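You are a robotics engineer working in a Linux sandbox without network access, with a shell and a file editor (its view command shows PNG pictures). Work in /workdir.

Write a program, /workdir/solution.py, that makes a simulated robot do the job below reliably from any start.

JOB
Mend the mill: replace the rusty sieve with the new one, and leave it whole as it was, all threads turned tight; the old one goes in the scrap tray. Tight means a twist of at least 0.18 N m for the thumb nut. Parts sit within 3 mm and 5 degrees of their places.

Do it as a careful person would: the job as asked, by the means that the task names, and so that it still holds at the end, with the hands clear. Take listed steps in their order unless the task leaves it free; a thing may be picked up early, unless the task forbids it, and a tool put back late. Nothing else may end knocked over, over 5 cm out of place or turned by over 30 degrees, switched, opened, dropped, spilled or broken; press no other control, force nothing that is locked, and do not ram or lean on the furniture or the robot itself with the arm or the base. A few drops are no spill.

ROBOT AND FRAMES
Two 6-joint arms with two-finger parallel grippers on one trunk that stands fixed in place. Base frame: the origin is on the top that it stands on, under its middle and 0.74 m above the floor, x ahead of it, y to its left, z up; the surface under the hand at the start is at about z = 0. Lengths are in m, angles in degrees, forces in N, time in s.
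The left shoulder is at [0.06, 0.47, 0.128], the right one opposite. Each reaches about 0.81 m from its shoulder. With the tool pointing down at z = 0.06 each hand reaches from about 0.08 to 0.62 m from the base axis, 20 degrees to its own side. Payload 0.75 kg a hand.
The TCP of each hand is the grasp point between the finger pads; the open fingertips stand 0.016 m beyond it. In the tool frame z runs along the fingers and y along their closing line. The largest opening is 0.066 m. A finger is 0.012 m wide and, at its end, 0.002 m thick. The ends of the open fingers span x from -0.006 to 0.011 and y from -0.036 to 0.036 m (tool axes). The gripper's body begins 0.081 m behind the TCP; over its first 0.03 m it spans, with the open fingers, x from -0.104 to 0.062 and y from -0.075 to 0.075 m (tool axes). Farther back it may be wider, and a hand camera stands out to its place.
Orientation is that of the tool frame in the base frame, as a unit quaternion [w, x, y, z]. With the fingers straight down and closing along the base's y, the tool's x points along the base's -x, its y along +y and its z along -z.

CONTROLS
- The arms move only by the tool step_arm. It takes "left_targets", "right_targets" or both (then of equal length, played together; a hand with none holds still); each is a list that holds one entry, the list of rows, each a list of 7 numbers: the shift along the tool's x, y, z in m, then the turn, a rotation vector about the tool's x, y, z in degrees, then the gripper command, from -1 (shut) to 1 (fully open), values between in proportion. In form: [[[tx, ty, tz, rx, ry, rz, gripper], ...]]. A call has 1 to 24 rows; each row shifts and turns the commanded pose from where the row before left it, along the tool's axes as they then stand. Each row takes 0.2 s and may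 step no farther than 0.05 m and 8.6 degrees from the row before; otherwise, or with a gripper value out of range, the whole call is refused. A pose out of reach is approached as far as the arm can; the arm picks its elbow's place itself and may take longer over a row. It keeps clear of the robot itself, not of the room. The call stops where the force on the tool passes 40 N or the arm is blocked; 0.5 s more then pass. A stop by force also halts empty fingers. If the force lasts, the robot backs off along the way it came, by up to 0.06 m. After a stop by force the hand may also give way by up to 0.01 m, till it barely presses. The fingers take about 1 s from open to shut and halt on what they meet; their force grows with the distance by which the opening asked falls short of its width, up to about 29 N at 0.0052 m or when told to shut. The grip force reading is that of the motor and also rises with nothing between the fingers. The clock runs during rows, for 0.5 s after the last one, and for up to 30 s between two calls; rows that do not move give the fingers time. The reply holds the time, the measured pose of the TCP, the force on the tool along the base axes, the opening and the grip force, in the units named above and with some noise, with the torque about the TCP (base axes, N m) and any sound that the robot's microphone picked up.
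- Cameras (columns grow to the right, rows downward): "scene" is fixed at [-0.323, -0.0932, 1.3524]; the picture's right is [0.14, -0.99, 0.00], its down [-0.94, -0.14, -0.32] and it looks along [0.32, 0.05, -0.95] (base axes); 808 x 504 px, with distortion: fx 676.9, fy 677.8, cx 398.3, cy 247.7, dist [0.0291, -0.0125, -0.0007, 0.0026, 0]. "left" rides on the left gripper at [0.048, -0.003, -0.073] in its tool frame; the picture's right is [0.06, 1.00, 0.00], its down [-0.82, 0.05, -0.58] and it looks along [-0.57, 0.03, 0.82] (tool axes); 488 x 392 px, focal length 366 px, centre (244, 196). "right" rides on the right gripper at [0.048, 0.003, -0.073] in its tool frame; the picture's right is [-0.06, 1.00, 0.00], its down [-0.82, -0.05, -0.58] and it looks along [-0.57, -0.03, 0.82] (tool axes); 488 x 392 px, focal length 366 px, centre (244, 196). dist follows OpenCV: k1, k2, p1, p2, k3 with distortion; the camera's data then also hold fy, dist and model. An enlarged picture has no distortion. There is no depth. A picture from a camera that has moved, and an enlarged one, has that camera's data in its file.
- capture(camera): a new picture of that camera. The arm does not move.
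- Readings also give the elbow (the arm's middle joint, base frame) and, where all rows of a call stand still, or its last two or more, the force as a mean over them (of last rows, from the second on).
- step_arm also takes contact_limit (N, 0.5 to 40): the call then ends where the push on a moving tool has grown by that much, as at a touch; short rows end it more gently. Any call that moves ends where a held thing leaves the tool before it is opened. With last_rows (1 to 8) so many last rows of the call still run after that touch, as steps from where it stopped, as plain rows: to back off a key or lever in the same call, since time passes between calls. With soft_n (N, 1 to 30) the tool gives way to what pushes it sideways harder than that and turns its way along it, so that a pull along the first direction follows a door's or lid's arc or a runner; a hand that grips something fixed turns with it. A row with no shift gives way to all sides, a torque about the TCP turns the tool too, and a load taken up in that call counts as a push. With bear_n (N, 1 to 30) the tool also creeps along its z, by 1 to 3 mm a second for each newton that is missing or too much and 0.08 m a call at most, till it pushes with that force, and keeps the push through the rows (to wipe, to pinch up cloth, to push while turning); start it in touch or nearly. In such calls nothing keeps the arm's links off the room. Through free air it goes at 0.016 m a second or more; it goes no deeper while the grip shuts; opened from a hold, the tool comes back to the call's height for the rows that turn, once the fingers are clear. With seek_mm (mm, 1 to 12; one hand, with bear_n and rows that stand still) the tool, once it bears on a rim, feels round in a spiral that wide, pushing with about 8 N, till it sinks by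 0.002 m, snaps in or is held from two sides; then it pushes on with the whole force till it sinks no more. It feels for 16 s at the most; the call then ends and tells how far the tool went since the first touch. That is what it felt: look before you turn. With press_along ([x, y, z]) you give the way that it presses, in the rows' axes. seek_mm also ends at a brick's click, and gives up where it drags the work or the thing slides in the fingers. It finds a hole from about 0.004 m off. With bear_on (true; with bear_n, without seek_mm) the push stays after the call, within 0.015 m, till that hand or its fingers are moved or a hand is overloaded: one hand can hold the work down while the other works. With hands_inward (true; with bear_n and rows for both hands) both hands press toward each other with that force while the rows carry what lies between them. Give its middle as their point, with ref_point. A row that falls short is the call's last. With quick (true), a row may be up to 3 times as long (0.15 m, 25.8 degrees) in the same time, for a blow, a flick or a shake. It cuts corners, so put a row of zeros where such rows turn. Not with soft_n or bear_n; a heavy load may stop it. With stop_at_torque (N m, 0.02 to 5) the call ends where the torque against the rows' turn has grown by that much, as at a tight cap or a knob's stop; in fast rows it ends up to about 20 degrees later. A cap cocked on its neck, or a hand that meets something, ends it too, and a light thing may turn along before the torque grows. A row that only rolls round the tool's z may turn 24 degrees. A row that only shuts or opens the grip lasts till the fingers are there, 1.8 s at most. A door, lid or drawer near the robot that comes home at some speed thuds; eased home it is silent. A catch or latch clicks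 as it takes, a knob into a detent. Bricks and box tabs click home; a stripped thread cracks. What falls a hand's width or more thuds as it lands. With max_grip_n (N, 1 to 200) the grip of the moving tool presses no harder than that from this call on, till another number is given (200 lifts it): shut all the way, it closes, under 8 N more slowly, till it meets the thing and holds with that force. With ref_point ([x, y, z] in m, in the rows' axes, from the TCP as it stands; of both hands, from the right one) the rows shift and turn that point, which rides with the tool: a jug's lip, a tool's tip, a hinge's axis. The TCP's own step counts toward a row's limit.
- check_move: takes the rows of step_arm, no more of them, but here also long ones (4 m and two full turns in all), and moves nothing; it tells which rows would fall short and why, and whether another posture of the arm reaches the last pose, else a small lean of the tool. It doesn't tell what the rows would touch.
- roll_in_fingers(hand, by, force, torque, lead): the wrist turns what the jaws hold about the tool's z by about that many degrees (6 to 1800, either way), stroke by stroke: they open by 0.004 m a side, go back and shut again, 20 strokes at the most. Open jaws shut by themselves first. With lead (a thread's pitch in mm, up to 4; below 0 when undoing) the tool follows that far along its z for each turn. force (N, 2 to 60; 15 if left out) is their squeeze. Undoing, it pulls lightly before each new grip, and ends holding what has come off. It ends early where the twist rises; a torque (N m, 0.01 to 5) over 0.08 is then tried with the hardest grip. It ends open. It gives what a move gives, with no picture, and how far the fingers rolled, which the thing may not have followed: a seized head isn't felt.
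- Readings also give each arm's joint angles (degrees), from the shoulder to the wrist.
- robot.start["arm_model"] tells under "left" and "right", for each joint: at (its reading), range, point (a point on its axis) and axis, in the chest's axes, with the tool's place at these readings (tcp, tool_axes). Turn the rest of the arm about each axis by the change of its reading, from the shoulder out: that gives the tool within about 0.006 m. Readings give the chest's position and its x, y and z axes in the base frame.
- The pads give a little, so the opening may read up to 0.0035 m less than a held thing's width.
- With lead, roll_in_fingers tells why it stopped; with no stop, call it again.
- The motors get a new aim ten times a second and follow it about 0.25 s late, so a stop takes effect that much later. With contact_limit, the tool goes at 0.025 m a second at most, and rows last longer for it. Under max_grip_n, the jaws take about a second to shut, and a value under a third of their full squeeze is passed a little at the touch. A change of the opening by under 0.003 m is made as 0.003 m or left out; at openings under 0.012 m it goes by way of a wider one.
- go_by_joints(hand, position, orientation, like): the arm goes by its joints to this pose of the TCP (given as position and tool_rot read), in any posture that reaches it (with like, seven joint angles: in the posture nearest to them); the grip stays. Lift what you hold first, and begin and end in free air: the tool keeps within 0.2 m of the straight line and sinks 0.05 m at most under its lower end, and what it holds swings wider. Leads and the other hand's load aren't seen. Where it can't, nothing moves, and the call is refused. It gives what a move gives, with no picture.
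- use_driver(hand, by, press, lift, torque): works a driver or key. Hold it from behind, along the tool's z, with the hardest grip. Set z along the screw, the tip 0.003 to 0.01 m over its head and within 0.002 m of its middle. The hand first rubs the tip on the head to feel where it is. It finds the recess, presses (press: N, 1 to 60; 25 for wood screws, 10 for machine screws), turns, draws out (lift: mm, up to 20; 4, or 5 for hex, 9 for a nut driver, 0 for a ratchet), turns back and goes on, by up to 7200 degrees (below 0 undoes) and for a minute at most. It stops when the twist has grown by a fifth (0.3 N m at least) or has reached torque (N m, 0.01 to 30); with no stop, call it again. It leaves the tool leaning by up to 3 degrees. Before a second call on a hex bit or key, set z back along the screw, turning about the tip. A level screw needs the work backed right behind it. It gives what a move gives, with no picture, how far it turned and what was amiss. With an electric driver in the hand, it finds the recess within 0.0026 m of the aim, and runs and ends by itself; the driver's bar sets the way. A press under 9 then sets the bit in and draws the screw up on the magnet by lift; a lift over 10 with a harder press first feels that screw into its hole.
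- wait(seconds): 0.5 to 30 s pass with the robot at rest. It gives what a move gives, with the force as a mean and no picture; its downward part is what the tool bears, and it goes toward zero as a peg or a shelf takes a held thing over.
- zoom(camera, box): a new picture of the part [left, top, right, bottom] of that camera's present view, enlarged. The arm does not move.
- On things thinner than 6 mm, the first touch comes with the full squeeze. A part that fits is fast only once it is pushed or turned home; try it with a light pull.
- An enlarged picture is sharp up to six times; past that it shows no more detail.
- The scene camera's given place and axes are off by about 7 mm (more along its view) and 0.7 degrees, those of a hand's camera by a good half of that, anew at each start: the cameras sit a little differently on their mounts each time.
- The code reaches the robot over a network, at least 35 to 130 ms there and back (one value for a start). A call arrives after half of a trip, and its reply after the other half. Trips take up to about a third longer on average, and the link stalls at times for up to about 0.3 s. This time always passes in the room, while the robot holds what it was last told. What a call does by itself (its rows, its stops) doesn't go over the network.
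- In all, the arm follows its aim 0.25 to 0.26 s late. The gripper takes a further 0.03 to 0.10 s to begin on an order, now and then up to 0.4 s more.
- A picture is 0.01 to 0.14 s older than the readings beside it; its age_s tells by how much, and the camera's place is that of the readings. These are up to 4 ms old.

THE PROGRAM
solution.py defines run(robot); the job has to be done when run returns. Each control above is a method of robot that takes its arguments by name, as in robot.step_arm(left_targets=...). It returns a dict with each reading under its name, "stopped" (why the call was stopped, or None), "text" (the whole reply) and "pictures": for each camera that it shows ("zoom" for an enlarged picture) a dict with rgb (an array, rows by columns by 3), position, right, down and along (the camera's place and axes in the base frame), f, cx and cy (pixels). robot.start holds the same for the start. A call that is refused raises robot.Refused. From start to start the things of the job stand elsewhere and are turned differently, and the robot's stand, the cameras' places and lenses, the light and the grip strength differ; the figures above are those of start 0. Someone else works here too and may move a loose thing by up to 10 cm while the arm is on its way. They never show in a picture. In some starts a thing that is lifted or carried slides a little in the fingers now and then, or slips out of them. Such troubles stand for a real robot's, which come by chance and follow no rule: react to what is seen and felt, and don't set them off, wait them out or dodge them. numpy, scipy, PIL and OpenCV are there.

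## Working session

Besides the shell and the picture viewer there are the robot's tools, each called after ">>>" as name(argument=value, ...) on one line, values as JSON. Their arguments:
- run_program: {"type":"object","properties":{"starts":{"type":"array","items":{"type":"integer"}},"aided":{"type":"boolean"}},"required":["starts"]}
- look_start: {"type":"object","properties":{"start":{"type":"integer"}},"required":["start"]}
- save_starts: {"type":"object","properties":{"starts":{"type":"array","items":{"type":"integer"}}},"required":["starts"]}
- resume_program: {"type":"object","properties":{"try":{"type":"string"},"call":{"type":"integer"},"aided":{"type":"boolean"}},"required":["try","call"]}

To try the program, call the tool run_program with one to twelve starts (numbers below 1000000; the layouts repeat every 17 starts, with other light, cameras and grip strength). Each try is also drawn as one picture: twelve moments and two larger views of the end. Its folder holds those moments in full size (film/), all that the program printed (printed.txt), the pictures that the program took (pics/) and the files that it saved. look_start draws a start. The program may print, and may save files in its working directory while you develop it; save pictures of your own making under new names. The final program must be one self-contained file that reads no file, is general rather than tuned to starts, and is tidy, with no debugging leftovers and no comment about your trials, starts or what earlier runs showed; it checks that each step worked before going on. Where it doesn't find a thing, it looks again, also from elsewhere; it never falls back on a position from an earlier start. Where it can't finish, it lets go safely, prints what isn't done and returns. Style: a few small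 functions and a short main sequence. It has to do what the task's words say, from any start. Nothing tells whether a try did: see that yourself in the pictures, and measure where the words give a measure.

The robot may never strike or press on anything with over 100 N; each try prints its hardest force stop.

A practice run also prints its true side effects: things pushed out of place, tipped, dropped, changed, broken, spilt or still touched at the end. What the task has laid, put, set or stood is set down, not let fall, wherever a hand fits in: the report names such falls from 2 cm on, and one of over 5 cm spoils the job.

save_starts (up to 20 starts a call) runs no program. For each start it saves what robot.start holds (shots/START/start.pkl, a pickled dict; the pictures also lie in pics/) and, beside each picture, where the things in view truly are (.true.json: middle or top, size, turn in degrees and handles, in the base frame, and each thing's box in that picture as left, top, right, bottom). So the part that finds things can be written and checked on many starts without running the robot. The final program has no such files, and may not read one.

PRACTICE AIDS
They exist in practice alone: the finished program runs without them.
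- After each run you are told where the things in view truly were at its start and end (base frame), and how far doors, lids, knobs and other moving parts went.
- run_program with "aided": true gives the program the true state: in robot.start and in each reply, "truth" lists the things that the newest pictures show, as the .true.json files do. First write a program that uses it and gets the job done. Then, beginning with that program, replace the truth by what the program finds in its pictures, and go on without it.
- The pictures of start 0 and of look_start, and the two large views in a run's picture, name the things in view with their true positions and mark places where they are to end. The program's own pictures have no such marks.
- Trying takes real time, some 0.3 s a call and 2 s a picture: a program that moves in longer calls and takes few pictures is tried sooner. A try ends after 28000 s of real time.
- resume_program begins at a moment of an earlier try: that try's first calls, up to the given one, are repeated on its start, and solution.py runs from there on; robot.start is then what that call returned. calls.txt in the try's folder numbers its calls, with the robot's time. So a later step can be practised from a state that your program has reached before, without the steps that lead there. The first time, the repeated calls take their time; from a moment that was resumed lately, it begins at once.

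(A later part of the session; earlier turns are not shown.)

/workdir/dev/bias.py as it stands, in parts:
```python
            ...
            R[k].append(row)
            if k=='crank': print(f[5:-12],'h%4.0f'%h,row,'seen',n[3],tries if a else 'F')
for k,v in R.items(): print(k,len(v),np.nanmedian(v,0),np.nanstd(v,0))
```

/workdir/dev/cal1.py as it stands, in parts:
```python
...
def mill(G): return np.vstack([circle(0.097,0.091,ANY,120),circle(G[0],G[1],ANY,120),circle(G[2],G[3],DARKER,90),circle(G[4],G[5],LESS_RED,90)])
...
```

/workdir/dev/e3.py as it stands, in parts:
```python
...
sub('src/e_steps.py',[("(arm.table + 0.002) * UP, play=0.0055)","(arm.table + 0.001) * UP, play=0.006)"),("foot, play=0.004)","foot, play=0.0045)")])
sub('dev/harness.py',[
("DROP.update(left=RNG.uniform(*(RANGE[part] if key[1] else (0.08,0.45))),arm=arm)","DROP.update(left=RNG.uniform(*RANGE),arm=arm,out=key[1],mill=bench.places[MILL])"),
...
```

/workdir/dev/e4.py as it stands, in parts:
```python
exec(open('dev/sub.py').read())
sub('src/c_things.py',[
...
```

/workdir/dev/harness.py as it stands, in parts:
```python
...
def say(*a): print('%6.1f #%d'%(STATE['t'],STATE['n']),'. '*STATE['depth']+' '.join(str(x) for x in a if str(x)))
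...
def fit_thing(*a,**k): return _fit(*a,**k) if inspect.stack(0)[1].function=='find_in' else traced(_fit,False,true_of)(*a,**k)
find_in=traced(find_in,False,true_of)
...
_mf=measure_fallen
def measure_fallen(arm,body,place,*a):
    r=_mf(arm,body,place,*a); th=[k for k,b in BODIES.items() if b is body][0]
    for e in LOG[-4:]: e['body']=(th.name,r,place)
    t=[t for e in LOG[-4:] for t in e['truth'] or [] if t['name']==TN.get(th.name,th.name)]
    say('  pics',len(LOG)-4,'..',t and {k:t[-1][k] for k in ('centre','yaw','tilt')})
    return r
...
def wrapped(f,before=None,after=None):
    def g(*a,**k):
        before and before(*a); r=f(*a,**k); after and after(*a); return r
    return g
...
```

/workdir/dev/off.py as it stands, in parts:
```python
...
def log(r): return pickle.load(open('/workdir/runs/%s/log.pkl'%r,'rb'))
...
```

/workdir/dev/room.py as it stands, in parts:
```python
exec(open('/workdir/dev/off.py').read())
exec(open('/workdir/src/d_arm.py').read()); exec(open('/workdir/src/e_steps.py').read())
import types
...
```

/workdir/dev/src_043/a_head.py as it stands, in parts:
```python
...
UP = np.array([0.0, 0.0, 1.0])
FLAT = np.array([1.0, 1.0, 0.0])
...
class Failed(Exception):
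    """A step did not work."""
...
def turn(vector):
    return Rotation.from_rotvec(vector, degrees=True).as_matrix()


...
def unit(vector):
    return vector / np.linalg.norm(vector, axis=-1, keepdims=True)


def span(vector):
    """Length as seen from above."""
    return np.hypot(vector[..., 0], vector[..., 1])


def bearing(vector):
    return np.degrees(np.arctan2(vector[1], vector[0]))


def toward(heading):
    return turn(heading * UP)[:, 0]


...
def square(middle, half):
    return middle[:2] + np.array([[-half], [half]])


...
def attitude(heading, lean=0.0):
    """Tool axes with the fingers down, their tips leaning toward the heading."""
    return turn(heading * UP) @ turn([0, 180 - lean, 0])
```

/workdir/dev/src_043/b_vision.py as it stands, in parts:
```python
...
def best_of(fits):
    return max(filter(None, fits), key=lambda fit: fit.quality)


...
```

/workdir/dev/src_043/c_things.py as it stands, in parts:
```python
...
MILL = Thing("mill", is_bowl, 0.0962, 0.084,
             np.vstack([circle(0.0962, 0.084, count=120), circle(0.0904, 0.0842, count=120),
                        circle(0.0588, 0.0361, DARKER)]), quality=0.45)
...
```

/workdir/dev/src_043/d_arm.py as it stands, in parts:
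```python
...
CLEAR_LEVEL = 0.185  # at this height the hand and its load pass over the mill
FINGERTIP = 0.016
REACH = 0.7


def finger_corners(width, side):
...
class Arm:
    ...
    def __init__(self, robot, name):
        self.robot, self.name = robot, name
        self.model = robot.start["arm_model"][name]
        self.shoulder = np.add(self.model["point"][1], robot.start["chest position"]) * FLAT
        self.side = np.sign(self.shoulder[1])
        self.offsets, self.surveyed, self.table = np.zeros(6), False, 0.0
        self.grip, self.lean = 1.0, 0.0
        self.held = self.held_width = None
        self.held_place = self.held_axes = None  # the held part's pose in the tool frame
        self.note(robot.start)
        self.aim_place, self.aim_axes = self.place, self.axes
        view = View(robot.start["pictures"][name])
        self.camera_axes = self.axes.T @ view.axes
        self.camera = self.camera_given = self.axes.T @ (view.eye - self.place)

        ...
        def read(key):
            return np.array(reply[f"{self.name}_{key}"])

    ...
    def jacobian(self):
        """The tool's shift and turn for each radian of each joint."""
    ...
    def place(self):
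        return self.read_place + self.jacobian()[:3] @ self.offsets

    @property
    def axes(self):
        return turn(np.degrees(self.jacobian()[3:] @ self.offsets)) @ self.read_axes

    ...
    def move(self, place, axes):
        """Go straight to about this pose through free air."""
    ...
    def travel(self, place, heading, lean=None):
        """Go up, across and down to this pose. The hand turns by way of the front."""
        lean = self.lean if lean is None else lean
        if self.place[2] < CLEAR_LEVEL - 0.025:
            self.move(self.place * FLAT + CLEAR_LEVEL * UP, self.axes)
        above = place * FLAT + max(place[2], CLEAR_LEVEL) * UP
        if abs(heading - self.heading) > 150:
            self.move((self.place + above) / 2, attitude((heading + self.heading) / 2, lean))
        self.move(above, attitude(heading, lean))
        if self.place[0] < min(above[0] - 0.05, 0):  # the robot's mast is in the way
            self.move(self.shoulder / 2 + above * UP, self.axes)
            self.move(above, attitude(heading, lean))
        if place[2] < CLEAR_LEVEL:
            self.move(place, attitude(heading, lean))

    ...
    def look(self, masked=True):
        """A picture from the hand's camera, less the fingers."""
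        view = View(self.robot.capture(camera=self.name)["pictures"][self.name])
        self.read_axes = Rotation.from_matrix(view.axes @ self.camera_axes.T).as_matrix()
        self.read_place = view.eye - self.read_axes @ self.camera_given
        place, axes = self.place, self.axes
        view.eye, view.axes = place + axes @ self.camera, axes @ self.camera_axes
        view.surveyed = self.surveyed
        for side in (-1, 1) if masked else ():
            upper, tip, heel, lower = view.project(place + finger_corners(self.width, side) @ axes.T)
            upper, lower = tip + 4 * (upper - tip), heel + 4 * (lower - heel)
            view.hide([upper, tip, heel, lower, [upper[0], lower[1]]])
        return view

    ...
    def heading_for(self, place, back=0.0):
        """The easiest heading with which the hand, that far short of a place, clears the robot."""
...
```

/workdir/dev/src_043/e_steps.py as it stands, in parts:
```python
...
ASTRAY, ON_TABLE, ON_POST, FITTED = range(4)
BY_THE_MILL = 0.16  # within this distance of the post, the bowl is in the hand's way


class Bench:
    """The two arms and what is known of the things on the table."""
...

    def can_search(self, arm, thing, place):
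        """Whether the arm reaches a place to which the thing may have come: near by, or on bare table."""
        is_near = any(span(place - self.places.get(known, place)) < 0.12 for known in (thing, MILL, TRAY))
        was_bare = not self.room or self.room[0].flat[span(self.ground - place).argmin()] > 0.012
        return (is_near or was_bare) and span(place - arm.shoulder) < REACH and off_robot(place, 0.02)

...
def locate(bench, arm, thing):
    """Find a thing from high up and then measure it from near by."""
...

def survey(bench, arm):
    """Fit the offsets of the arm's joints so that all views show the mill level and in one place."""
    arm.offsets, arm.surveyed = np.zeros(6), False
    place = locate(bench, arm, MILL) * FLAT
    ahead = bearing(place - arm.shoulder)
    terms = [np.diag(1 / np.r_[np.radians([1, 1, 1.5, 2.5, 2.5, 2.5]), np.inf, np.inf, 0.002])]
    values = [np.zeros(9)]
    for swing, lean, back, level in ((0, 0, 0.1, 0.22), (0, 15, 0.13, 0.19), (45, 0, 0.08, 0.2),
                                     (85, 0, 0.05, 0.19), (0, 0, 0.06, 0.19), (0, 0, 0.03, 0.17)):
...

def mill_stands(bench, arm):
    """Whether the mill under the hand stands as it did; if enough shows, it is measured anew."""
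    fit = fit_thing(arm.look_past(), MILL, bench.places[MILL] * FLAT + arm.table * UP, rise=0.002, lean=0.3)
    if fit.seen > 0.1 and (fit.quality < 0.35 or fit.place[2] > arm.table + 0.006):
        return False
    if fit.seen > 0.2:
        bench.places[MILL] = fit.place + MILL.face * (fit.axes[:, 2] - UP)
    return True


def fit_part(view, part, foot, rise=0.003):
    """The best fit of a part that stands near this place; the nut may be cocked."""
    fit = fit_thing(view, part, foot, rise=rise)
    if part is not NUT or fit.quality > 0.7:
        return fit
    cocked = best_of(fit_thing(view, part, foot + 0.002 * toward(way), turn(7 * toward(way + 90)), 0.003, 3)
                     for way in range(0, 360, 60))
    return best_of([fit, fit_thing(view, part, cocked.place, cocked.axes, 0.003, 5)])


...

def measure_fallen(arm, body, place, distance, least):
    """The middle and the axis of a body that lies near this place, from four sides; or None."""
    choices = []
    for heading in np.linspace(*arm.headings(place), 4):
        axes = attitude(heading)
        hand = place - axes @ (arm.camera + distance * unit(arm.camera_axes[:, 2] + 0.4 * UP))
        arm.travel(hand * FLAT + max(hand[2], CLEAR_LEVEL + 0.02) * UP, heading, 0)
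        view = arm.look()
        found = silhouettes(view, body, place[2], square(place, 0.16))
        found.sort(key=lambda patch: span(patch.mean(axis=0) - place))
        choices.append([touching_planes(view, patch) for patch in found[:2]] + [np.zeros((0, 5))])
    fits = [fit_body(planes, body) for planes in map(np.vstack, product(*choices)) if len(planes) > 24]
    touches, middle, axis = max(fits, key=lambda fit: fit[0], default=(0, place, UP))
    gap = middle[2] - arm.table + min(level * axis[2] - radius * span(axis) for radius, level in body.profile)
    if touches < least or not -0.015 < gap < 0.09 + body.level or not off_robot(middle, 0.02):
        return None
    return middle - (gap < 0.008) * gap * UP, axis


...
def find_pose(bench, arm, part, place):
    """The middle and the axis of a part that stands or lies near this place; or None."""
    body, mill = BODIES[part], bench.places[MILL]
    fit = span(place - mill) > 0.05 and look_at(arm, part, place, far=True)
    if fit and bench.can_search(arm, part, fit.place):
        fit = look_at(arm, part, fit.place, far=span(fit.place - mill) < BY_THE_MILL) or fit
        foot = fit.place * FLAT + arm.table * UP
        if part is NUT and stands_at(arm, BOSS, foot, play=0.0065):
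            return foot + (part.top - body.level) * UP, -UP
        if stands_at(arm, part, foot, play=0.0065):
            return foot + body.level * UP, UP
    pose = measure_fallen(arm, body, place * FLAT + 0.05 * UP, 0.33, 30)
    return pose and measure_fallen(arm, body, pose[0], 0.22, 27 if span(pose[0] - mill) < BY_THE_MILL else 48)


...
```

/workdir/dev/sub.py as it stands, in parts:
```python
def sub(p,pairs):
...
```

```bash
cd /workdir && python3 - <<'EOF'
exec(open('/workdir/dev/off.py').read())
L=log('044_start75')
for i in [*range(135,143),*range(383,391)]:
    e=L[i]; print(i,e['n'],e['tag'][:70],e.get('p'), e.get('R') is not None and round(bearing(-e['R'][:,0])),[ (t['centre'],t['size'],t['yaw']) for t in e['truth'] if 'leaflet' in t['name']])
EOF
sed -i "s/if k=='crank': print/if k==__import__('os').environ.get('K','crank'): print/" dev/bias.py; K='thumb nut' python3 dev/bias.py 033 039 041 042 044 2>/dev/null | sed 's/ *nan *nan//'; python3 dev/show.py 3 0.9 044_75:107,106,175
```

```text
135 697 measure_fallen left thumb nut [471.2 367.8  50. ] 0.33 30 [0.48 0.28 0.28] 90 [([0.471, 0.029, 0.133], [0.42, 0.193, 0.265], -83.0)]
136 699 retrieve thumb nut None False []
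137 701 retrieve thumb nut [0.45 0.36 0.23] -15 [([0.471, 0.029, 0.133], [0.42, 0.193, 0.265], -83.0)]
138 703 measure_fallen left thumb nut [553.3 333.8  50. ] 0.33 30 [0.55 0.42 0.28] -88 [([0.471, 0.029, 0.133], [0.42, 0.193, 0.265], -83.0)]
139 705 measure_fallen left thumb nut [553.3 333.8  50. ] 0.33 30 [0.48 0.38 0.27] -31 [([0.471, 0.029, 0.133], [0.42, 0.193, 0.265], -83.0)]
140 707 measure_fallen left thumb nut [553.3 333.8  50. ] 0.33 30 [0.48 0.29 0.28] 30 [([0.471, 0.029, 0.133], [0.42, 0.193, 0.265], -83.0)]
141 710 measure_fallen left thumb nut [553.3 333.8  50. ] 0.33 30 [0.51 0.27 0.28] 58 [([0.471, 0.029, 0.133], [0.42, 0.193, 0.265], -83.0)]
142 712 retrieve thumb nut [0.3  0.39 0.23] -21 [([0.46, 0.032, 0.133], [0.42, 0.193, 0.265], -80.0)]
383 2731 measure_fallen left thumb nut [183.4  37.4  50. ] 0.33 30 [ 0.13 -0.02  0.28] 47 [([0.46, 0.032, 0.133], [0.42, 0.193, 0.265], -80.0)]
384 2733 retrieve thumb nut None False []
385 2735 retrieve thumb nut [0.45 0.37 0.22] -15 [([0.46, 0.032, 0.133], [0.42, 0.193, 0.265], -80.0)]
386 2737 measure_fallen left thumb nut [554.1 342.6  50. ] 0.33 30 [0.55 0.43 0.28] -89 []
387 2739 measure_fallen left thumb nut [554.1 342.6  50. ] 0.33 30 [0.48 0.39 0.27] -31 [([0.46, 0.032, 0.133], [0.42, 0.193, 0.265], -80.0)]
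388 2741 measure_fallen left thumb nut [554.1 342.6  50. ] 0.33 30 [0.48 0.29 0.28] 30 [([0.46, 0.032, 0.133], [0.42, 0.193, 0.265], -80.0)]
389 2744 measure_fallen left thumb nut [554.1 342.6  50. ] 0.33 30 [0.51 0.27 0.28] 60 [([0.46, 0.032, 0.133], [0.42, 0.193, 0.265], -80.0)]
390 2747 retrieve thumb nut [ 0.06 -0.01  0.23] -90 [([0.337, -0.01, 0.077], [0.42, 0.193, 0.265], -107.0)]
033_start34 h  85 [ 0.3 -2.1  1.1 -0.  -0.2] seen 0.37 F
033_start35 h  90 [-1.3 -0.3  0.7  0.5 -0.3] seen 0.33 F
033_start36 h  84 [-1.3 -1.2 -0.8 -0.4 -0.6] seen 0.31 F
033_start37 h  82 [ 0.7  0.9  3.4  0.5 -0.3] seen 0.29 F
033_start38 h  86 [ 0.8 -0.   1.7  2.  -0.1] seen 0.26 F
033_start39 h  81 [-0.5 -1.   0.3  0.9 -0.1] seen 0.31 F
033_start40 h  81 [ 0.8 -0.8  0.7 -1.9  0.1] seen 0.28 F
033_start41 h  82 [ 0.1 -0.4 -1.8  0.  -0.2] seen 0.27 F
033_start42 h  90 [ 0.1 -0.2 -0.2 -1.2  0.1] seen 0.31 F
033_start43 h  84 [ 0.7  0.   2.   2.3 -0.3] seen 0.27 F
033_start44 h  77 [ 1.2 -0.7  3.6 -0.8 -0.5] seen 0.37 F
033_start45 h  79 [-0.9  0.1  0.9  1.4  1.] seen 0.20 F
039_start0 h  85 [-0.7  0.1  1.  -0.7  0.3] seen 0.32 F
039_start13 h  87 [0.7 1.  4.3 0.4 0.2] seen 0.36 F
039_start13 h  87 [1.5 0.9 3.8 0.9 0.3] seen 0.34 F
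039_start16 h  85 [-0.6 -0.7 -1.3 -0.4  0.3] seen 0.29 F
039_start3 h  82 [ 1.9 -1.   2.6  0.3 -0.5] seen 0.22 F
041_start46 h  78 [-0.8  0.2  0.9  1.  -0.2] seen 0.32 F
041_start48 h  90 [ 0.3  0.5  0.5 -1.2  0.5] seen 0.25 F
041_start49 h  89 [ 1.  -1.1  0.6  1.3 -0.4] seen 0.32 F
041_start50 h  85 [-0.7 -0.4 -0.2  0.9  0.2] seen 0.27 F
041_start51 h  86 [-1.7 -0.  -2.7 -0.   0.4] seen 0.27 F
041_start52 h  90 [-0.8  0.9  0.6  0.7  0.] seen 0.28 F
041_start53 h  84 [ 0.8 -0.5  0.6  0.6  0.2] seen 0.26 F
041_start54 h  81 [ 1.7 -1.5  3.5  0.1 -0.3] seen 0.33 F
041_start55 h  86 [ 0.6  0.4 -0.2 -0.2 -0.1] seen 0.30 F
041_start56 h  81 [ 2.   0.7  2.8  1.2 -0.4] seen 0.26 F
041_start57 h  81 [-1.3 -3.6 -0.7 -1.7 -0.1] seen 0.33 F
042_start47 h  87 [-1.1 -0.1  1.3  0.6  0.] seen 0.26 F
042_start52 h  90 [-1.5  0.3  0.4  0.6 -0.1] seen 0.27 F
042_start58 h  81 [ 0.1 -4.8 -1.1 -0.1 -0.8] seen 0.22 F
042_start59 h  90 [-0.2 -0.8 -0.2  0.4  0.] seen 0.29 F
042_start60 h  84 [ 0.  -0.1  1.4  1.3 -0.1] seen 0.31 F
042_start61 h  77 [-1.5 -0.3  1.1 -1.2  0.4] seen 0.29 F
042_start63 h  78 [-0.7 -0.6 -0.3  1.1  0.1] seen 0.26 F
042_start64 h  87 [-0.4  1.3  3.9  1.1  0.1] seen 0.37 F
042_start65 h  90 [ 0.4  0.3  0.3 -0.8 -0.3] seen 0.28 F
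042_start69 h  90 [ 0.3  0.5  0.3 -0.4 -0.2] seen 0.30 F
042_start70 h  84 [-0.1 -0.8  0.5  1.  -0.1] seen 0.27 F
042_start74 h  80 [ 0.8 -0.2  3.9 -0.5  0.] seen 0.29 F
044_start62 h  79 [-0.7 -0.6 -1.  -1.   0.7] seen 0.24 F
044_start66 h  89 [-1.3 -0.  -1.1  1.9  0.4] seen 0.28 F
044_start67 h  85 [-0.4  0.1 -2.6  0.3  0.] seen 0.28 F
044_start68 h  85 [ 0.1 -0.6  0.1  0.8  0.] seen 0.32 F
044_start71 h  81 [0.7 0.1 2.7 1.4 0.] seen 0.29 F
044_start72 h  86 [-0.8 -0.4 -1.8  0.6 -0.1] seen 0.24 F
044_start73 h  81 [-0.7  0.6  2.2  1.9  0.2] seen 0.24 F
044_start75 h  81 [-2.7 -1.1 -3.7  0.4 -0.2] seen 0.33 F
044_start76 h  90 [-0.4 -0.3 -2.8 -2.9 -0.6] seen 0.25 F
044_start77 h  84 [-0.9  0.9 -0.5  0.9  0.] seen 0.26 F
044_start78 h  77 [ 0.6  0.1  1.7 -1.3  0.3] seen 0.26 F
044_start79 h  78 [ 0.4 -0.9  1.5 -1.3  0.3] seen 0.25 F
new sieve 51 [-0.3 -0.2  0.2 -0.2  0.3  0.5 -0. ] [0.6 0.6 0.6 0.3 0.4 0.8 0.5]
crank 64 [-0.8 -0.1  0.1 -0.1  0.1  0.9  0.1] [1.  0.8 0.7 0.9 0.4 0.8 0.8]
brass collar 55 [ 0.3  0.2  0.1 -0.   0.   0.7 -0.1] [0.7 0.6 0.4 1.1 0.4 0.5 0.3]
thumb nut 52 [-0.  -0.2  0.6  0.4  0.] [1.  1.  1.9 1.1 0.3 nan nan]
```

View /workdir/dev/m.png

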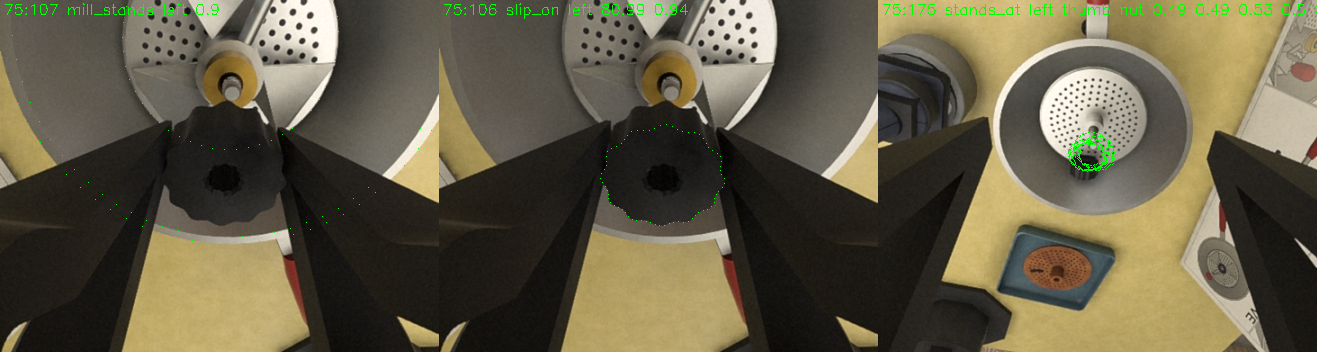

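```bash
cd /workdir && diff -rq src dev/src_043; python3 - <<'EOF'
exec(open('dev/sub.py').read())
sub('src/d_arm.py',[
('REACH = 0.7\n','REACH = 0.7\nAISLE = 0.3  # up to this far ahead, the hands cross the table without meeting tall things\n'),
('''        self.offsets, self.surveyed, self.table = np.zeros(6), False, 0.0
''','''        self.offsets = np.zeros(8)  # radians: of the joints, and of the camera about the tool's x and y
        self.surveyed, self.table = False, 0.0
'''),
('self.jacobian()[:3] @ self.offsets\n','self.jacobian()[:3] @ self.offsets[:6]\n'),
('self.jacobian()[3:] @ self.offsets))','self.jacobian()[3:] @ self.offsets[:6]))'),
('''        place, axes = self.place, self.axes
        view.eye''','''        place, axes = self.place, self.axes @ turn(np.degrees([*self.offsets[6:], 0]))
        view.eye'''),
('''        if abs(heading - self.heading) > 150:
''','''        for end in (self.place, above) if abs(above[1] - self.place[1]) > 0.15 else ():
            if end[0] > AISLE + 0.04:
                self.move(np.r_[AISLE, end[1:]], attitude(self.heading_for(end), lean))
        if abs(heading - self.heading) > 150:
'''),
])
sub('src/e_steps.py',[
(('def survey(bench, arm):','def mill_stands('),'''def survey_pose(arm, mill, swing, lean, back, level):
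    """The mill as the hand sees it when swung that far round from the arm's own direction."""
    ahead = bearing(mill - arm.shoulder)
    heading = np.clip(ahead + swing * arm.side, -90, 90)
    hand = mill - back * toward(heading) + level * UP
    arm.travel(hand - max(span(hand - arm.shoulder) - 0.52, 0) * toward(ahead), heading, lean)
    view = arm.look()
    return best_of([fit_thing(view, MILL, mill, rise=0.005, lean=3),
                    find_in(view, MILL, mill[2], square(mill, 0.2))])


def survey(bench, arm):
    """Fit the arm's offsets so that all views show the mill level and in one place."""
    arm.offsets, arm.surveyed = np.zeros(8), False
    place = locate(bench, arm, MILL) * FLAT
    terms = [np.diag(1 / np.r_[np.radians([1, 1, 1.5, 2.5, 2.5, 2.5, 0.4, 0.4]), np.inf, np.inf, 0.002])]
    values = [np.zeros(11)]
    for pose in SURVEY_POSES + [(155, 0, 0.04, 0.2)] * (arm is bench.fitter):
        fit = survey_pose(arm, place, *pose)
        if fit.quality < 0.62:
            continue
        top = fit.place + 0.07 * fit.axes[:, 2]
        slopes = np.c_[arm.jacobian(), np.r_[np.zeros((3, 2)), arm.axes[:, :2]]]
        shifts = slopes[:3] + np.cross(slopes[3:].T, top - arm.place).T
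        terms += [np.c_[shifts, -np.eye(3)] / 0.0006, np.c_[slopes[3:5], np.zeros((2, 3))] / 0.003,
                  np.c_[slopes[:3], np.zeros((3, 3))] / 0.02]
        values += [(shifts @ arm.offsets - top + 0.07 * UP) / 0.0006,
                   (slopes[3:5] @ arm.offsets + np.cross(fit.axes[:, 2], UP)[:2]) / 0.003, np.zeros(3)]
        answer = np.linalg.lstsq(np.vstack(terms), np.concatenate(values), rcond=None)[0]
        arm.offsets, place = answer[:8], answer[8:]
    if len(terms) < 12 or np.std(np.vstack(terms) @ answer - np.concatenate(values)) > 1.8:
        raise Failed(f"the {arm.name} camera's views of the mill disagree")
    arm.surveyed, arm.table, bench.places[MILL] = True, place[2], place


'''),
('''is in the hand's way
''','''is in the hand's way
SURVEY_POSES = [(0, 0, 0.1, 0.22), (0, 15, 0.13, 0.19), (0, 0, 0.06, 0.19), (0, 0, 0.03, 0.17),
                (45, 0, 0.08, 0.2), (85, 0, 0.05, 0.19)]
'''),
('''    return best_of([fit, fit_thing(view, part, cocked.place, cocked.axes, 0.003, 5)])
''','''    cocked = fit_thing(view, part, cocked.place, cocked.axes, 0.003, 5)
    return cocked if cocked.quality > 0.75 else fit
'''),
('''    def can_search(self''','''    def room_at(self, place):
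        return [room.flat[span(self.ground - place).argmin()] for room in self.room]

    def draw_back(self, arm, hand):
        """A place for the hand on the way to this one that is clear of what stands beyond the aisle."""
        while hand[0] > AISLE and max(self.room_at(hand)) < 0.08:
            hand = hand + 0.01 * unit((arm.shoulder - hand) * FLAT)
        return hand

    def can_search(self'''),
('self.room[0].flat[span(self.ground - place).argmin()] > 0.012','self.room_at(place)[0] > 0.012'),
('def measure_fallen(arm, body,','def measure_fallen(bench, arm, body,'),
('arm.travel(hand * FLAT + max(hand[2], CLEAR_LEVEL + 0.02) * UP, heading, 0)','arm.travel(bench.draw_back(arm, hand * FLAT) + max(hand[2], CLEAR_LEVEL + 0.02) * UP, heading, 0)'),
('''    pose = measure_fallen(arm, body, place * FLAT + 0.05 * UP, 0.33, 30)
    return pose and measure_fallen(arm, body, pose[0], 0.22, 27 if span(pose[0] - mill) < BY_THE_MILL else 48)
''','''    pose = measure_fallen(bench, arm, body, place * FLAT + 0.05 * UP, 0.33, 30)
    least = 27 if pose and span(pose[0] - mill) < BY_THE_MILL else 48
    return pose and measure_fallen(bench, arm, body, pose[0], 0.22, least)
'''),
])
sub('dev/harness.py',[
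('def measure_fallen(arm,body,place,*a):\n    r=_mf(arm,body','def measure_fallen(bench,arm,body,place,*a):\n    r=_mf(bench,arm,body'),
('PEEK=0\n','''_ls=np.linalg.lstsq
def lstsq(A,b,**k):
    r=_ls(A,b,**k)
    if A.shape[1]>8: STATE['res']=np.std(A@r[0]-b),A.shape[0],(A@r[0]-b)[-8:-3]
    return r
np.linalg.lstsq=lstsq
survey=wrapped(survey,None,lambda b,a:say('SURVEY',a.name,np.degrees(a.offsets),'res %.2f n %d %s'%STATE['res']))
PEEK=0
'''),
])
EOF
cat dev/t7.py | head -30
```

```text
import sys
exec(open('/workdir/dev/off.py').read())
from multiprocessing import Pool
cv2.setNumThreads(1)
TH={t.name:t for t in BODIES}
def do(d):
    try: L=log(d[5:])
    except Exception: return []
    out=[]; seen=set(); i=0; last={}
    while i<len(L):
        e=L[i]
        if e.get('body') and len(e['body'])>2:
            name,_,place=e['body']; E=L[i:i+4]; t=[t for e in E for t in e['truth'] or [] if t['name']=={'crank':'paddle crank'}.get(name,name)]
            key=(name,tuple(np.round(place*30)),round(e['eye'][2]*15)); b=BODIES[TH[name]]
            if key not in seen:
                seen.add(key); ch=[]
                for e in E:
                    v=hand(e); f=silhouettes(v,b,place[2],square(place,0.16)); f.sort(key=lambda p:span(p.mean(0)-place)); ch.append([touching_planes(v,p) for p in f[:2]]+[np.zeros((0,5))])
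                q=max([fit_body(p,b) for p in map(np.vstack,product(*ch)) if len(p)>24],key=lambda f:f[0],default=(0,place,UP))
                c=np.array(t[-1]['centre']) if t else np.full(3,9.); r,l=np.transpose(b.profile); low=q[1][2]+(l*q[2][2]-r*span(q[2])).min()
                ok=np.linalg.norm(c-q[1])<(0.075 if name=='crank' else 0.025)
                out.append((name,ok,span(c-place)<0.12,round(q[0]),round(low*1e3),round(np.degrees(np.arccos(q[2][2]))),t and t[-1]['tilt'],d[5:].replace('start','')+':%d'%i,np.int32(q[1]*1e3)))
            i+=4
        else: i+=1
    return out
R=sum(Pool(4).map(do,sorted(glob.glob('runs/'+sys.argv[1]))),[])
for name in TH:
    print('==',name)
    print(' true :',' '.join('%d|%d|%d/%s'%r[3:7] for r in sorted(R,key=lambda r:r[3]) if r[0]==name and r[1]))
    print(' false:',' '.join('%d|%d|%s%s'%(r[3],r[4],r[7],r[8]) for r in sorted(R,key=lambda r:-r[3]) if r[0]==name and not r[1] and r[3]>30))
```

```bash
cd /workdir && wc -l src/*.py && cat src/a_head.py src/b_vision.py
```

```text
   72 src/a_head.py
  254 src/b_vision.py
  139 src/c_things.py
  278 src/d_arm.py
  670 src/e_steps.py
 1413 total
"""Mend the food mill: take it apart, swap the sieve and put it together again.

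Places are base-frame points in metres and angles are in degrees. The place of
a thing is the middle of its foot. A heading is the way in which a hand's
camera looks, seen from above.
"""
from dataclasses import dataclass
from itertools import product
from typing import Callable

import cv2
import numpy as np
from scipy.spatial.transform import Rotation

UP = np.array([0.0, 0.0, 1.0])
FLAT = np.array([1.0, 1.0, 0.0])
WORKSPACE = np.array([[-0.2, -0.65], [0.6, 0.65]])
ROBOT_FEET = [([0, 0, 0], 0.06), ([0.06, 0.47, 0], 0.1), ([0.06, -0.47, 0], 0.1)]


class Failed(Exception):
    """A step did not work."""


# ---------------------------------------------------------------- geometry

def turn(vector):
    return Rotation.from_rotvec(vector, degrees=True).as_matrix()


def turn_of(matrix):
    return Rotation.from_matrix(matrix).as_rotvec(degrees=True)


def unit(vector):
    return vector / np.linalg.norm(vector, axis=-1, keepdims=True)


def span(vector):
    """Length as seen from above."""
    return np.hypot(vector[..., 0], vector[..., 1])


def bearing(vector):
    return np.degrees(np.arctan2(vector[1], vector[0]))


def toward(heading):
    return turn(heading * UP)[:, 0]


def wrap(angle):
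    return (angle + 180) % 360 - 180


def tilt(axes):
    return np.degrees(np.arccos(np.clip(axes[2, 2], -1, 1)))


def square(middle, half):
    return middle[:2] + np.array([[-half], [half]])


def off_robot(points, margin):
    return np.all([span(points - place) > radius + margin for place, radius in ROBOT_FEET], axis=0)


def attitude(heading, lean=0.0):
    """Tool axes with the fingers down, their tips leaning toward the heading."""
    return turn(heading * UP) @ turn([0, 180 - lean, 0])


# ---------------------------------------------------------------- pictures

TABLE_HUE = np.float32([0.4, 0.09])


class View:
    """A picture as grey, yellowness and redness, less its colour cast, with its camera's pose."""

    def __init__(self, picture):
        self.f = picture["f"]
        self.centre = np.array([picture["cx"], picture["cy"]]) - 0.5
        self.eye = np.array(picture["position"])
        self.axes = np.array([picture[k] for k in ("right", "down", "along")]).T
        rgb = cv2.GaussianBlur(picture["rgb"].astype(np.float32), (0, 0), 0.75) + 12
        red, green, blue = cv2.split(np.log(rgb))
        self.tones = cv2.merge([rgb.mean(axis=2), green - blue, red - green])
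        cast = self.tones[..., 1:] - TABLE_HUE
        table = (abs(cast) < [0.16, 0.13]).all(axis=2) & (self.tones[..., 0] > 110)
        if table.mean() > 0.15:
            self.tones[..., 1:] -= np.median(cast[table], axis=0)
        self.clear = np.ones_like(red)
        self.surveyed = False

    def project(self, points):
        seen = (points - self.eye) @ self.axes
        return self.centre + self.f * seen[..., :2] / np.maximum(seen[..., 2:], 1e-3)

    def hide(self, pixels):
        cv2.fillConvexPoly(self.clear, cv2.convexHull(np.int32(pixels)), 0)
        cv2.polylines(self.clear, [cv2.convexHull(np.int32(pixels))], True, 0, 7)

    def sample(self, pixels, blur=0.0):
        """The tones at these pixels, and whether each is in clear view."""
        tones = cv2.GaussianBlur(self.tones, (0, 0), blur) if blur > 0.5 else self.tones
        maps = pixels.astype(np.float32), None, cv2.INTER_LINEAR
        return cv2.remap(tones, *maps), cv2.remap(self.clear, *maps) > 0.99

    def share(self, colour, middle, radius):
        """How much of what shows of a level circle has this colour."""
        tones, clear = self.sample(self.project(middle + circle(radius, 0)[None, :, :3]))
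        return np.sum(colour(*cv2.split(tones)) & clear) / max(clear.sum(), 1)

    def plan(self, corners, level, cell):
        """The picture laid on a level grid: its points, tones and what is in view."""
        x, y = np.meshgrid(*(np.arange(*ends, cell) for ends in corners.T[:2]))
        points = np.dstack([x, y, np.full_like(x, level)])
        blur = 0.3 * cell * self.f / max(self.eye[2] - level, 0.05)
        return points, *self.sample(self.project(points), blur)


# An outline has a row for each point: its place, its tangent and the kind of
# change that the picture shows across it.
ANY, LIGHTER, DARKER, YELLOWER = range(4)


def circle(radius, level, kind=ANY, count=96, lobes=0.0):
    angle = np.linspace(0, 2 * np.pi, count, endpoint=False)
    radius = radius + lobes * np.cos(12 * angle)
    points = np.c_[radius * np.cos(angle), radius * np.sin(angle), np.full(count, level)]
    tangents = unit(np.roll(points, -1, axis=0) - np.roll(points, 1, axis=0))
    return np.c_[points, tangents, np.full(count, kind)]


def line(start, end, kind, count=20):
    points = start + np.linspace(0.12, 0.88, count)[:, None] * (end - start)
    return np.c_[points, np.tile(unit(end - start), (count, 1)), np.full(count, kind)]


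def find_edges(view, pixels, normals, kinds, reach):
    """Along each normal: how far off the best edge is, its weight, and if it is in view."""
    steps = np.arange(-reach - 1.5, reach + 1.6, 0.5)
    tones, clear = view.sample(pixels[:, None] + steps[:, None] * normals[:, None])
    clear, steps = clear[:, 4:] & clear[:, :-4], steps[2:-2]
    grey, yellow, red = np.moveaxis(tones[:, 4:] - tones[:, :-4], 2, 0)
    grey = grey / (cv2.blur(tones[..., 0], (13, 1))[:, 2:-2] + 1)
    changes = [np.sqrt(grey ** 2 + yellow ** 2 + red ** 2), grey, -grey, yellow - np.maximum(red, 0)]
    rows = np.arange(len(pixels))
    change = np.stack(changes)[kinds.astype(int), rows] * clear
    middle = change[:, 1:-1]
    peaks = (middle >= change[:, :-2]) & (middle > change[:, 2:]) & clear[:, 2:] & clear[:, :-2]
    score = np.sqrt(np.maximum(middle, 0)) * peaks * np.exp(-0.5 * (steps[1:-1] / reach) ** 2)
    best = score.argmax(axis=1) + 1
    before, peak, after = (change[rows, best + k] for k in (-1, 0, 1))
    between = np.clip((after - before) / np.maximum(2 * peak - before - after, 1e-6), -1, 1)
    weights = np.clip((peak - 0.04) / 0.08, 0, 1) * (score.max(axis=1) > 0)
    return steps[best] + 0.25 * between, weights, clear[:, len(steps) // 2]


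@dataclass
class Fit:
    place: np.ndarray
    axes: np.ndarray
    quality: float  # share of the outline in view that lies on an edge
    seen: float  # share of the outline in view


def best_of(fits):
    return max(filter(None, fits), key=lambda fit: fit.quality)


def fit_outline(view, outline, place, axes, slack, reaches):
    """Shift and turn an outline, by about the slack, onto the picture's edges."""
    def pose(change):
        change = change * slack
        return place + change[:3], turn(change[3:]) @ axes

    def pixels(change, along=0.0):
        origin, frame = pose(change)
        return view.project(origin + (outline[:, :3] + along * outline[:, 3:6]) @ frame.T)

    change = np.zeros(6)
    for reach in reaches:
        now = pixels(change)
        normals = unit(pixels(change, 1e-4) - now)[:, ::-1] * [-1, 1]
        off, weights, seen = find_edges(view, now, normals, outline[:, 6], reach)
        slopes = np.array([((pixels(change + 1e-3 * e) - now) * normals).sum(axis=1) * 1e3
                           for e in np.eye(6)])
        step = np.zeros(6)
        for scale in np.geomspace(reach, max(reach / 8, 0.4), 6):
            trust = 0.3 * weights / (1 + ((off - step @ slopes) / scale) ** 2) ** 2 / scale ** 2
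            step = np.linalg.solve(slopes * trust @ slopes.T + np.eye(6),
                                   slopes * trust @ off - change)
        change += step
    hits = (abs(off - step @ slopes) < 0.8) & (weights > 0.2)
    return Fit(*pose(change), hits.sum() / max(seen.sum(), 20), seen.mean())


def ring_mean(values, clear, inner, outer, waves=0):
    """For each cell of a plan, the mean of the values on a ring round it."""
    y, x = np.mgrid[-outer:outer + 1, -outer:outer + 1]
    ring = np.clip(np.minimum(np.hypot(x, y) - inner, outer - np.hypot(x, y)) + 1, 0, 1)
    ring /= ring.sum()
    angle = waves * np.arctan2(y, x)

    def total(image, kernel):
        return cv2.filter2D(np.float32(image * clear), -1, kernel, borderType=cv2.BORDER_CONSTANT)

    found = total(np.real(values), ring * np.cos(angle))
    if waves:
        found += total(np.imag(values), ring * np.sin(angle))
    return found / np.maximum(total(1.0, ring), 0.45)


def likely_places(view, thing, level, corners):
    """Where discs of the thing's size and colour stand on this level, the likeliest first."""
    cells = 10
    points, tones, clear = view.plan(corners, level + thing.face, thing.radius / cells)
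    grey, yellow, red = cv2.split(tones)
    clear = cv2.erode(np.float32(clear), np.ones((3, 3)))
    tones = np.dstack([np.log(grey + 1), yellow, red])
    slope = (cv2.Sobel(tones, -1, 1, 0, ksize=5) + 1j * cv2.Sobel(tones, -1, 0, 1, ksize=5)) / 128
    grain = (slope ** 2).sum(axis=2) / ((abs(slope) ** 2).sum(axis=2) + 0.03 ** 2)
    edged = ring_mean(grain, clear, cells, cells, waves=2)
    coloured = ring_mean(thing.colour(grey, yellow, red), clear, 0, cells - 1)
    apart = ring_mean(is_ground(grey, yellow, red), clear, cells + 1, cells + 4)
    score = edged * np.minimum(coloured / 0.6, 1) * np.minimum(apart / thing.apart, 1)
    score *= off_robot(points, thing.radius - 0.03)
    for _ in range(3):
        best = np.unravel_index(score.argmax(), score.shape)
        if score[best] > 0.25:
            yield points[best] - thing.face * UP
        score *= span(points - points[best]) > thing.radius


def fit_thing(view, thing, place, axes=np.eye(3), rise=0.001, lean=0.5):
    """The best fit of the thing near this pose; rise and lean say how far off those may be."""
    pixel = np.linalg.norm(place + thing.face * UP - view.eye) / view.f
    reach = np.clip((0.002 + 0.06 * thing.radius) / pixel, 3, 30)
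    slack = np.array([0.004, 0.004, rise, lean, lean, 5.0 * (len(thing.yaws) > 1)])
    reaches = np.round(np.geomspace(reach, 2, 5))
    nudges = [0 * UP] + [0.003 * toward(way) for way in range(0, 360, 90)]
    return best_of(fit_outline(view, thing.outline, place + nudge, axes @ turn(yaw * UP), slack, reaches)
                   for nudge in nudges for yaw in thing.yaws)


def patches(view, colour, level, corners, least):
    """The points, a millimetre apart, of each patch of this colour and the least area on a level."""
    points, tones, clear = view.plan(corners, level, 0.001)
    labels = cv2.connectedComponents(cv2.medianBlur(np.uint8(colour(*cv2.split(tones)) & clear), 7))[1]
    sizes = np.bincount(labels.ravel())
    return [points[labels == k] for k in np.argsort(-sizes) if k and sizes[k] > least * 1e6]


def find_square(view, thing, level, corners):
    for patch in patches(view, thing.colour, level + thing.face, corners, 0.003):
        middle, sides, yaw = cv2.minAreaRect(np.float32(patch[:, :2]))
        if np.allclose(sides, 2 * thing.radius, atol=0.018):
            return Fit(np.r_[middle, level], turn(yaw * UP), 1.0, 1.0)
    return None


def find_in(view, thing, level, corners=WORKSPACE):
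    """The thing, wherever it stands on this level in the picture, or None."""
    if thing.outline is None:
        return find_square(view, thing, level, corners)
    rise, lean = (0.002, 0.5) if view.surveyed else (0.01, 3.0)
    best = None
    for place in likely_places(view, thing, level, corners):
        fit, rim = Fit(place, np.eye(3), 1.0, 1.0), circle(thing.radius, thing.face, YELLOWER)
        size = np.ptp(view.project(place + rim[:, :3])[:, 0])
        if thing.radius > 0.05:
            fit = fit_outline(view, rim, place, fit.axes, np.array([0.01, 0.01, rise, lean, lean, 0]),
                              np.round(np.geomspace(np.clip(size / 10, 4, 40), 3, 5)))
        fit = fit_thing(view, thing, fit.place, fit.axes, rise, lean)
        if fit.quality > thing.quality:
            return fit
        if size < 45 and fit.quality > (best.quality if best else 0.8 * thing.quality):
            best = fit
    return best


def red_bearing(view, middle, radius, least):
    """The bearing of a red patch of the least area about that far from the middle, or None."""
    for patch in patches(view, is_red, middle[2], square(middle, radius + 0.08), least):
        way = patch.mean(axis=0) - middle
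        if abs(span(way) - radius) < 0.3 * radius:
            return bearing(way)
    return None


def silhouettes(view, body, level, corners):
    """The patches of about the body's colour and size."""
    found = patches(view, body.colour, level, corners, 0.3 * body.area)
    return [patch for patch in found if len(patch) < 5e6 * body.area]


def touching_planes(view, patch):
    """Planes through the camera that touch a patch: each one's normal, its part to the right, and its offset."""
    ways = circle(1, 0, count=24)[:, :3]
    normals = unit(np.cross(patch[(patch @ ways.T).argmax(axis=0)] - view.eye, np.cross(UP, ways)))
    return np.c_[normals, normals @ view.axes[:, 0], normals @ view.eye]


def fit_body(planes, body):
    """How many of the planes the body can touch at once, with its middle and its axis then."""
    order = np.arange(1500)
    height = 1 - (order + 0.5) / len(order) * (2 if body.one_way_up else 1)
    axes = unit(np.c_[np.cos(2.4 * order), np.sin(2.4 * order), height / np.sqrt(1 - height ** 2)])
    radii, levels = np.transpose(body.profile)
    along = (axes @ planes[:, :3].T)[..., None]
    offsets = planes[:, 4] - (radii * np.sqrt(1 - along ** 2) + levels * along).max(axis=2)
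    terms, trust = np.c_[planes[:, :4], np.ones(len(planes))], np.ones_like(offsets)
    for scale in np.geomspace(0.02, 0.0018, 7):
        weighted = terms.T * trust[:, None]
        # The unknowns are the middle, the camera's error sideways and a swelling of all the patches.
        answers = np.linalg.solve(weighted @ terms + np.diag([1e-6, 1e-6, 1e-6, 2, 20]),
                                  weighted @ offsets[..., None])[..., 0]
        trust = 1 / (1 + ((offsets - answers @ terms.T) / scale) ** 2) ** 2
    foot_levels = answers[:, 2] - body.level * (axes[:, 2] - span(axes) / 2)
    scores = trust.sum(axis=1) * (abs(answers[:, 3:]) < [0.005, 0.0015]).all(axis=1) * (foot_levels > -0.004)
    best = scores.argmax()
    return scores[best], answers[best, :3], axes[best]
```

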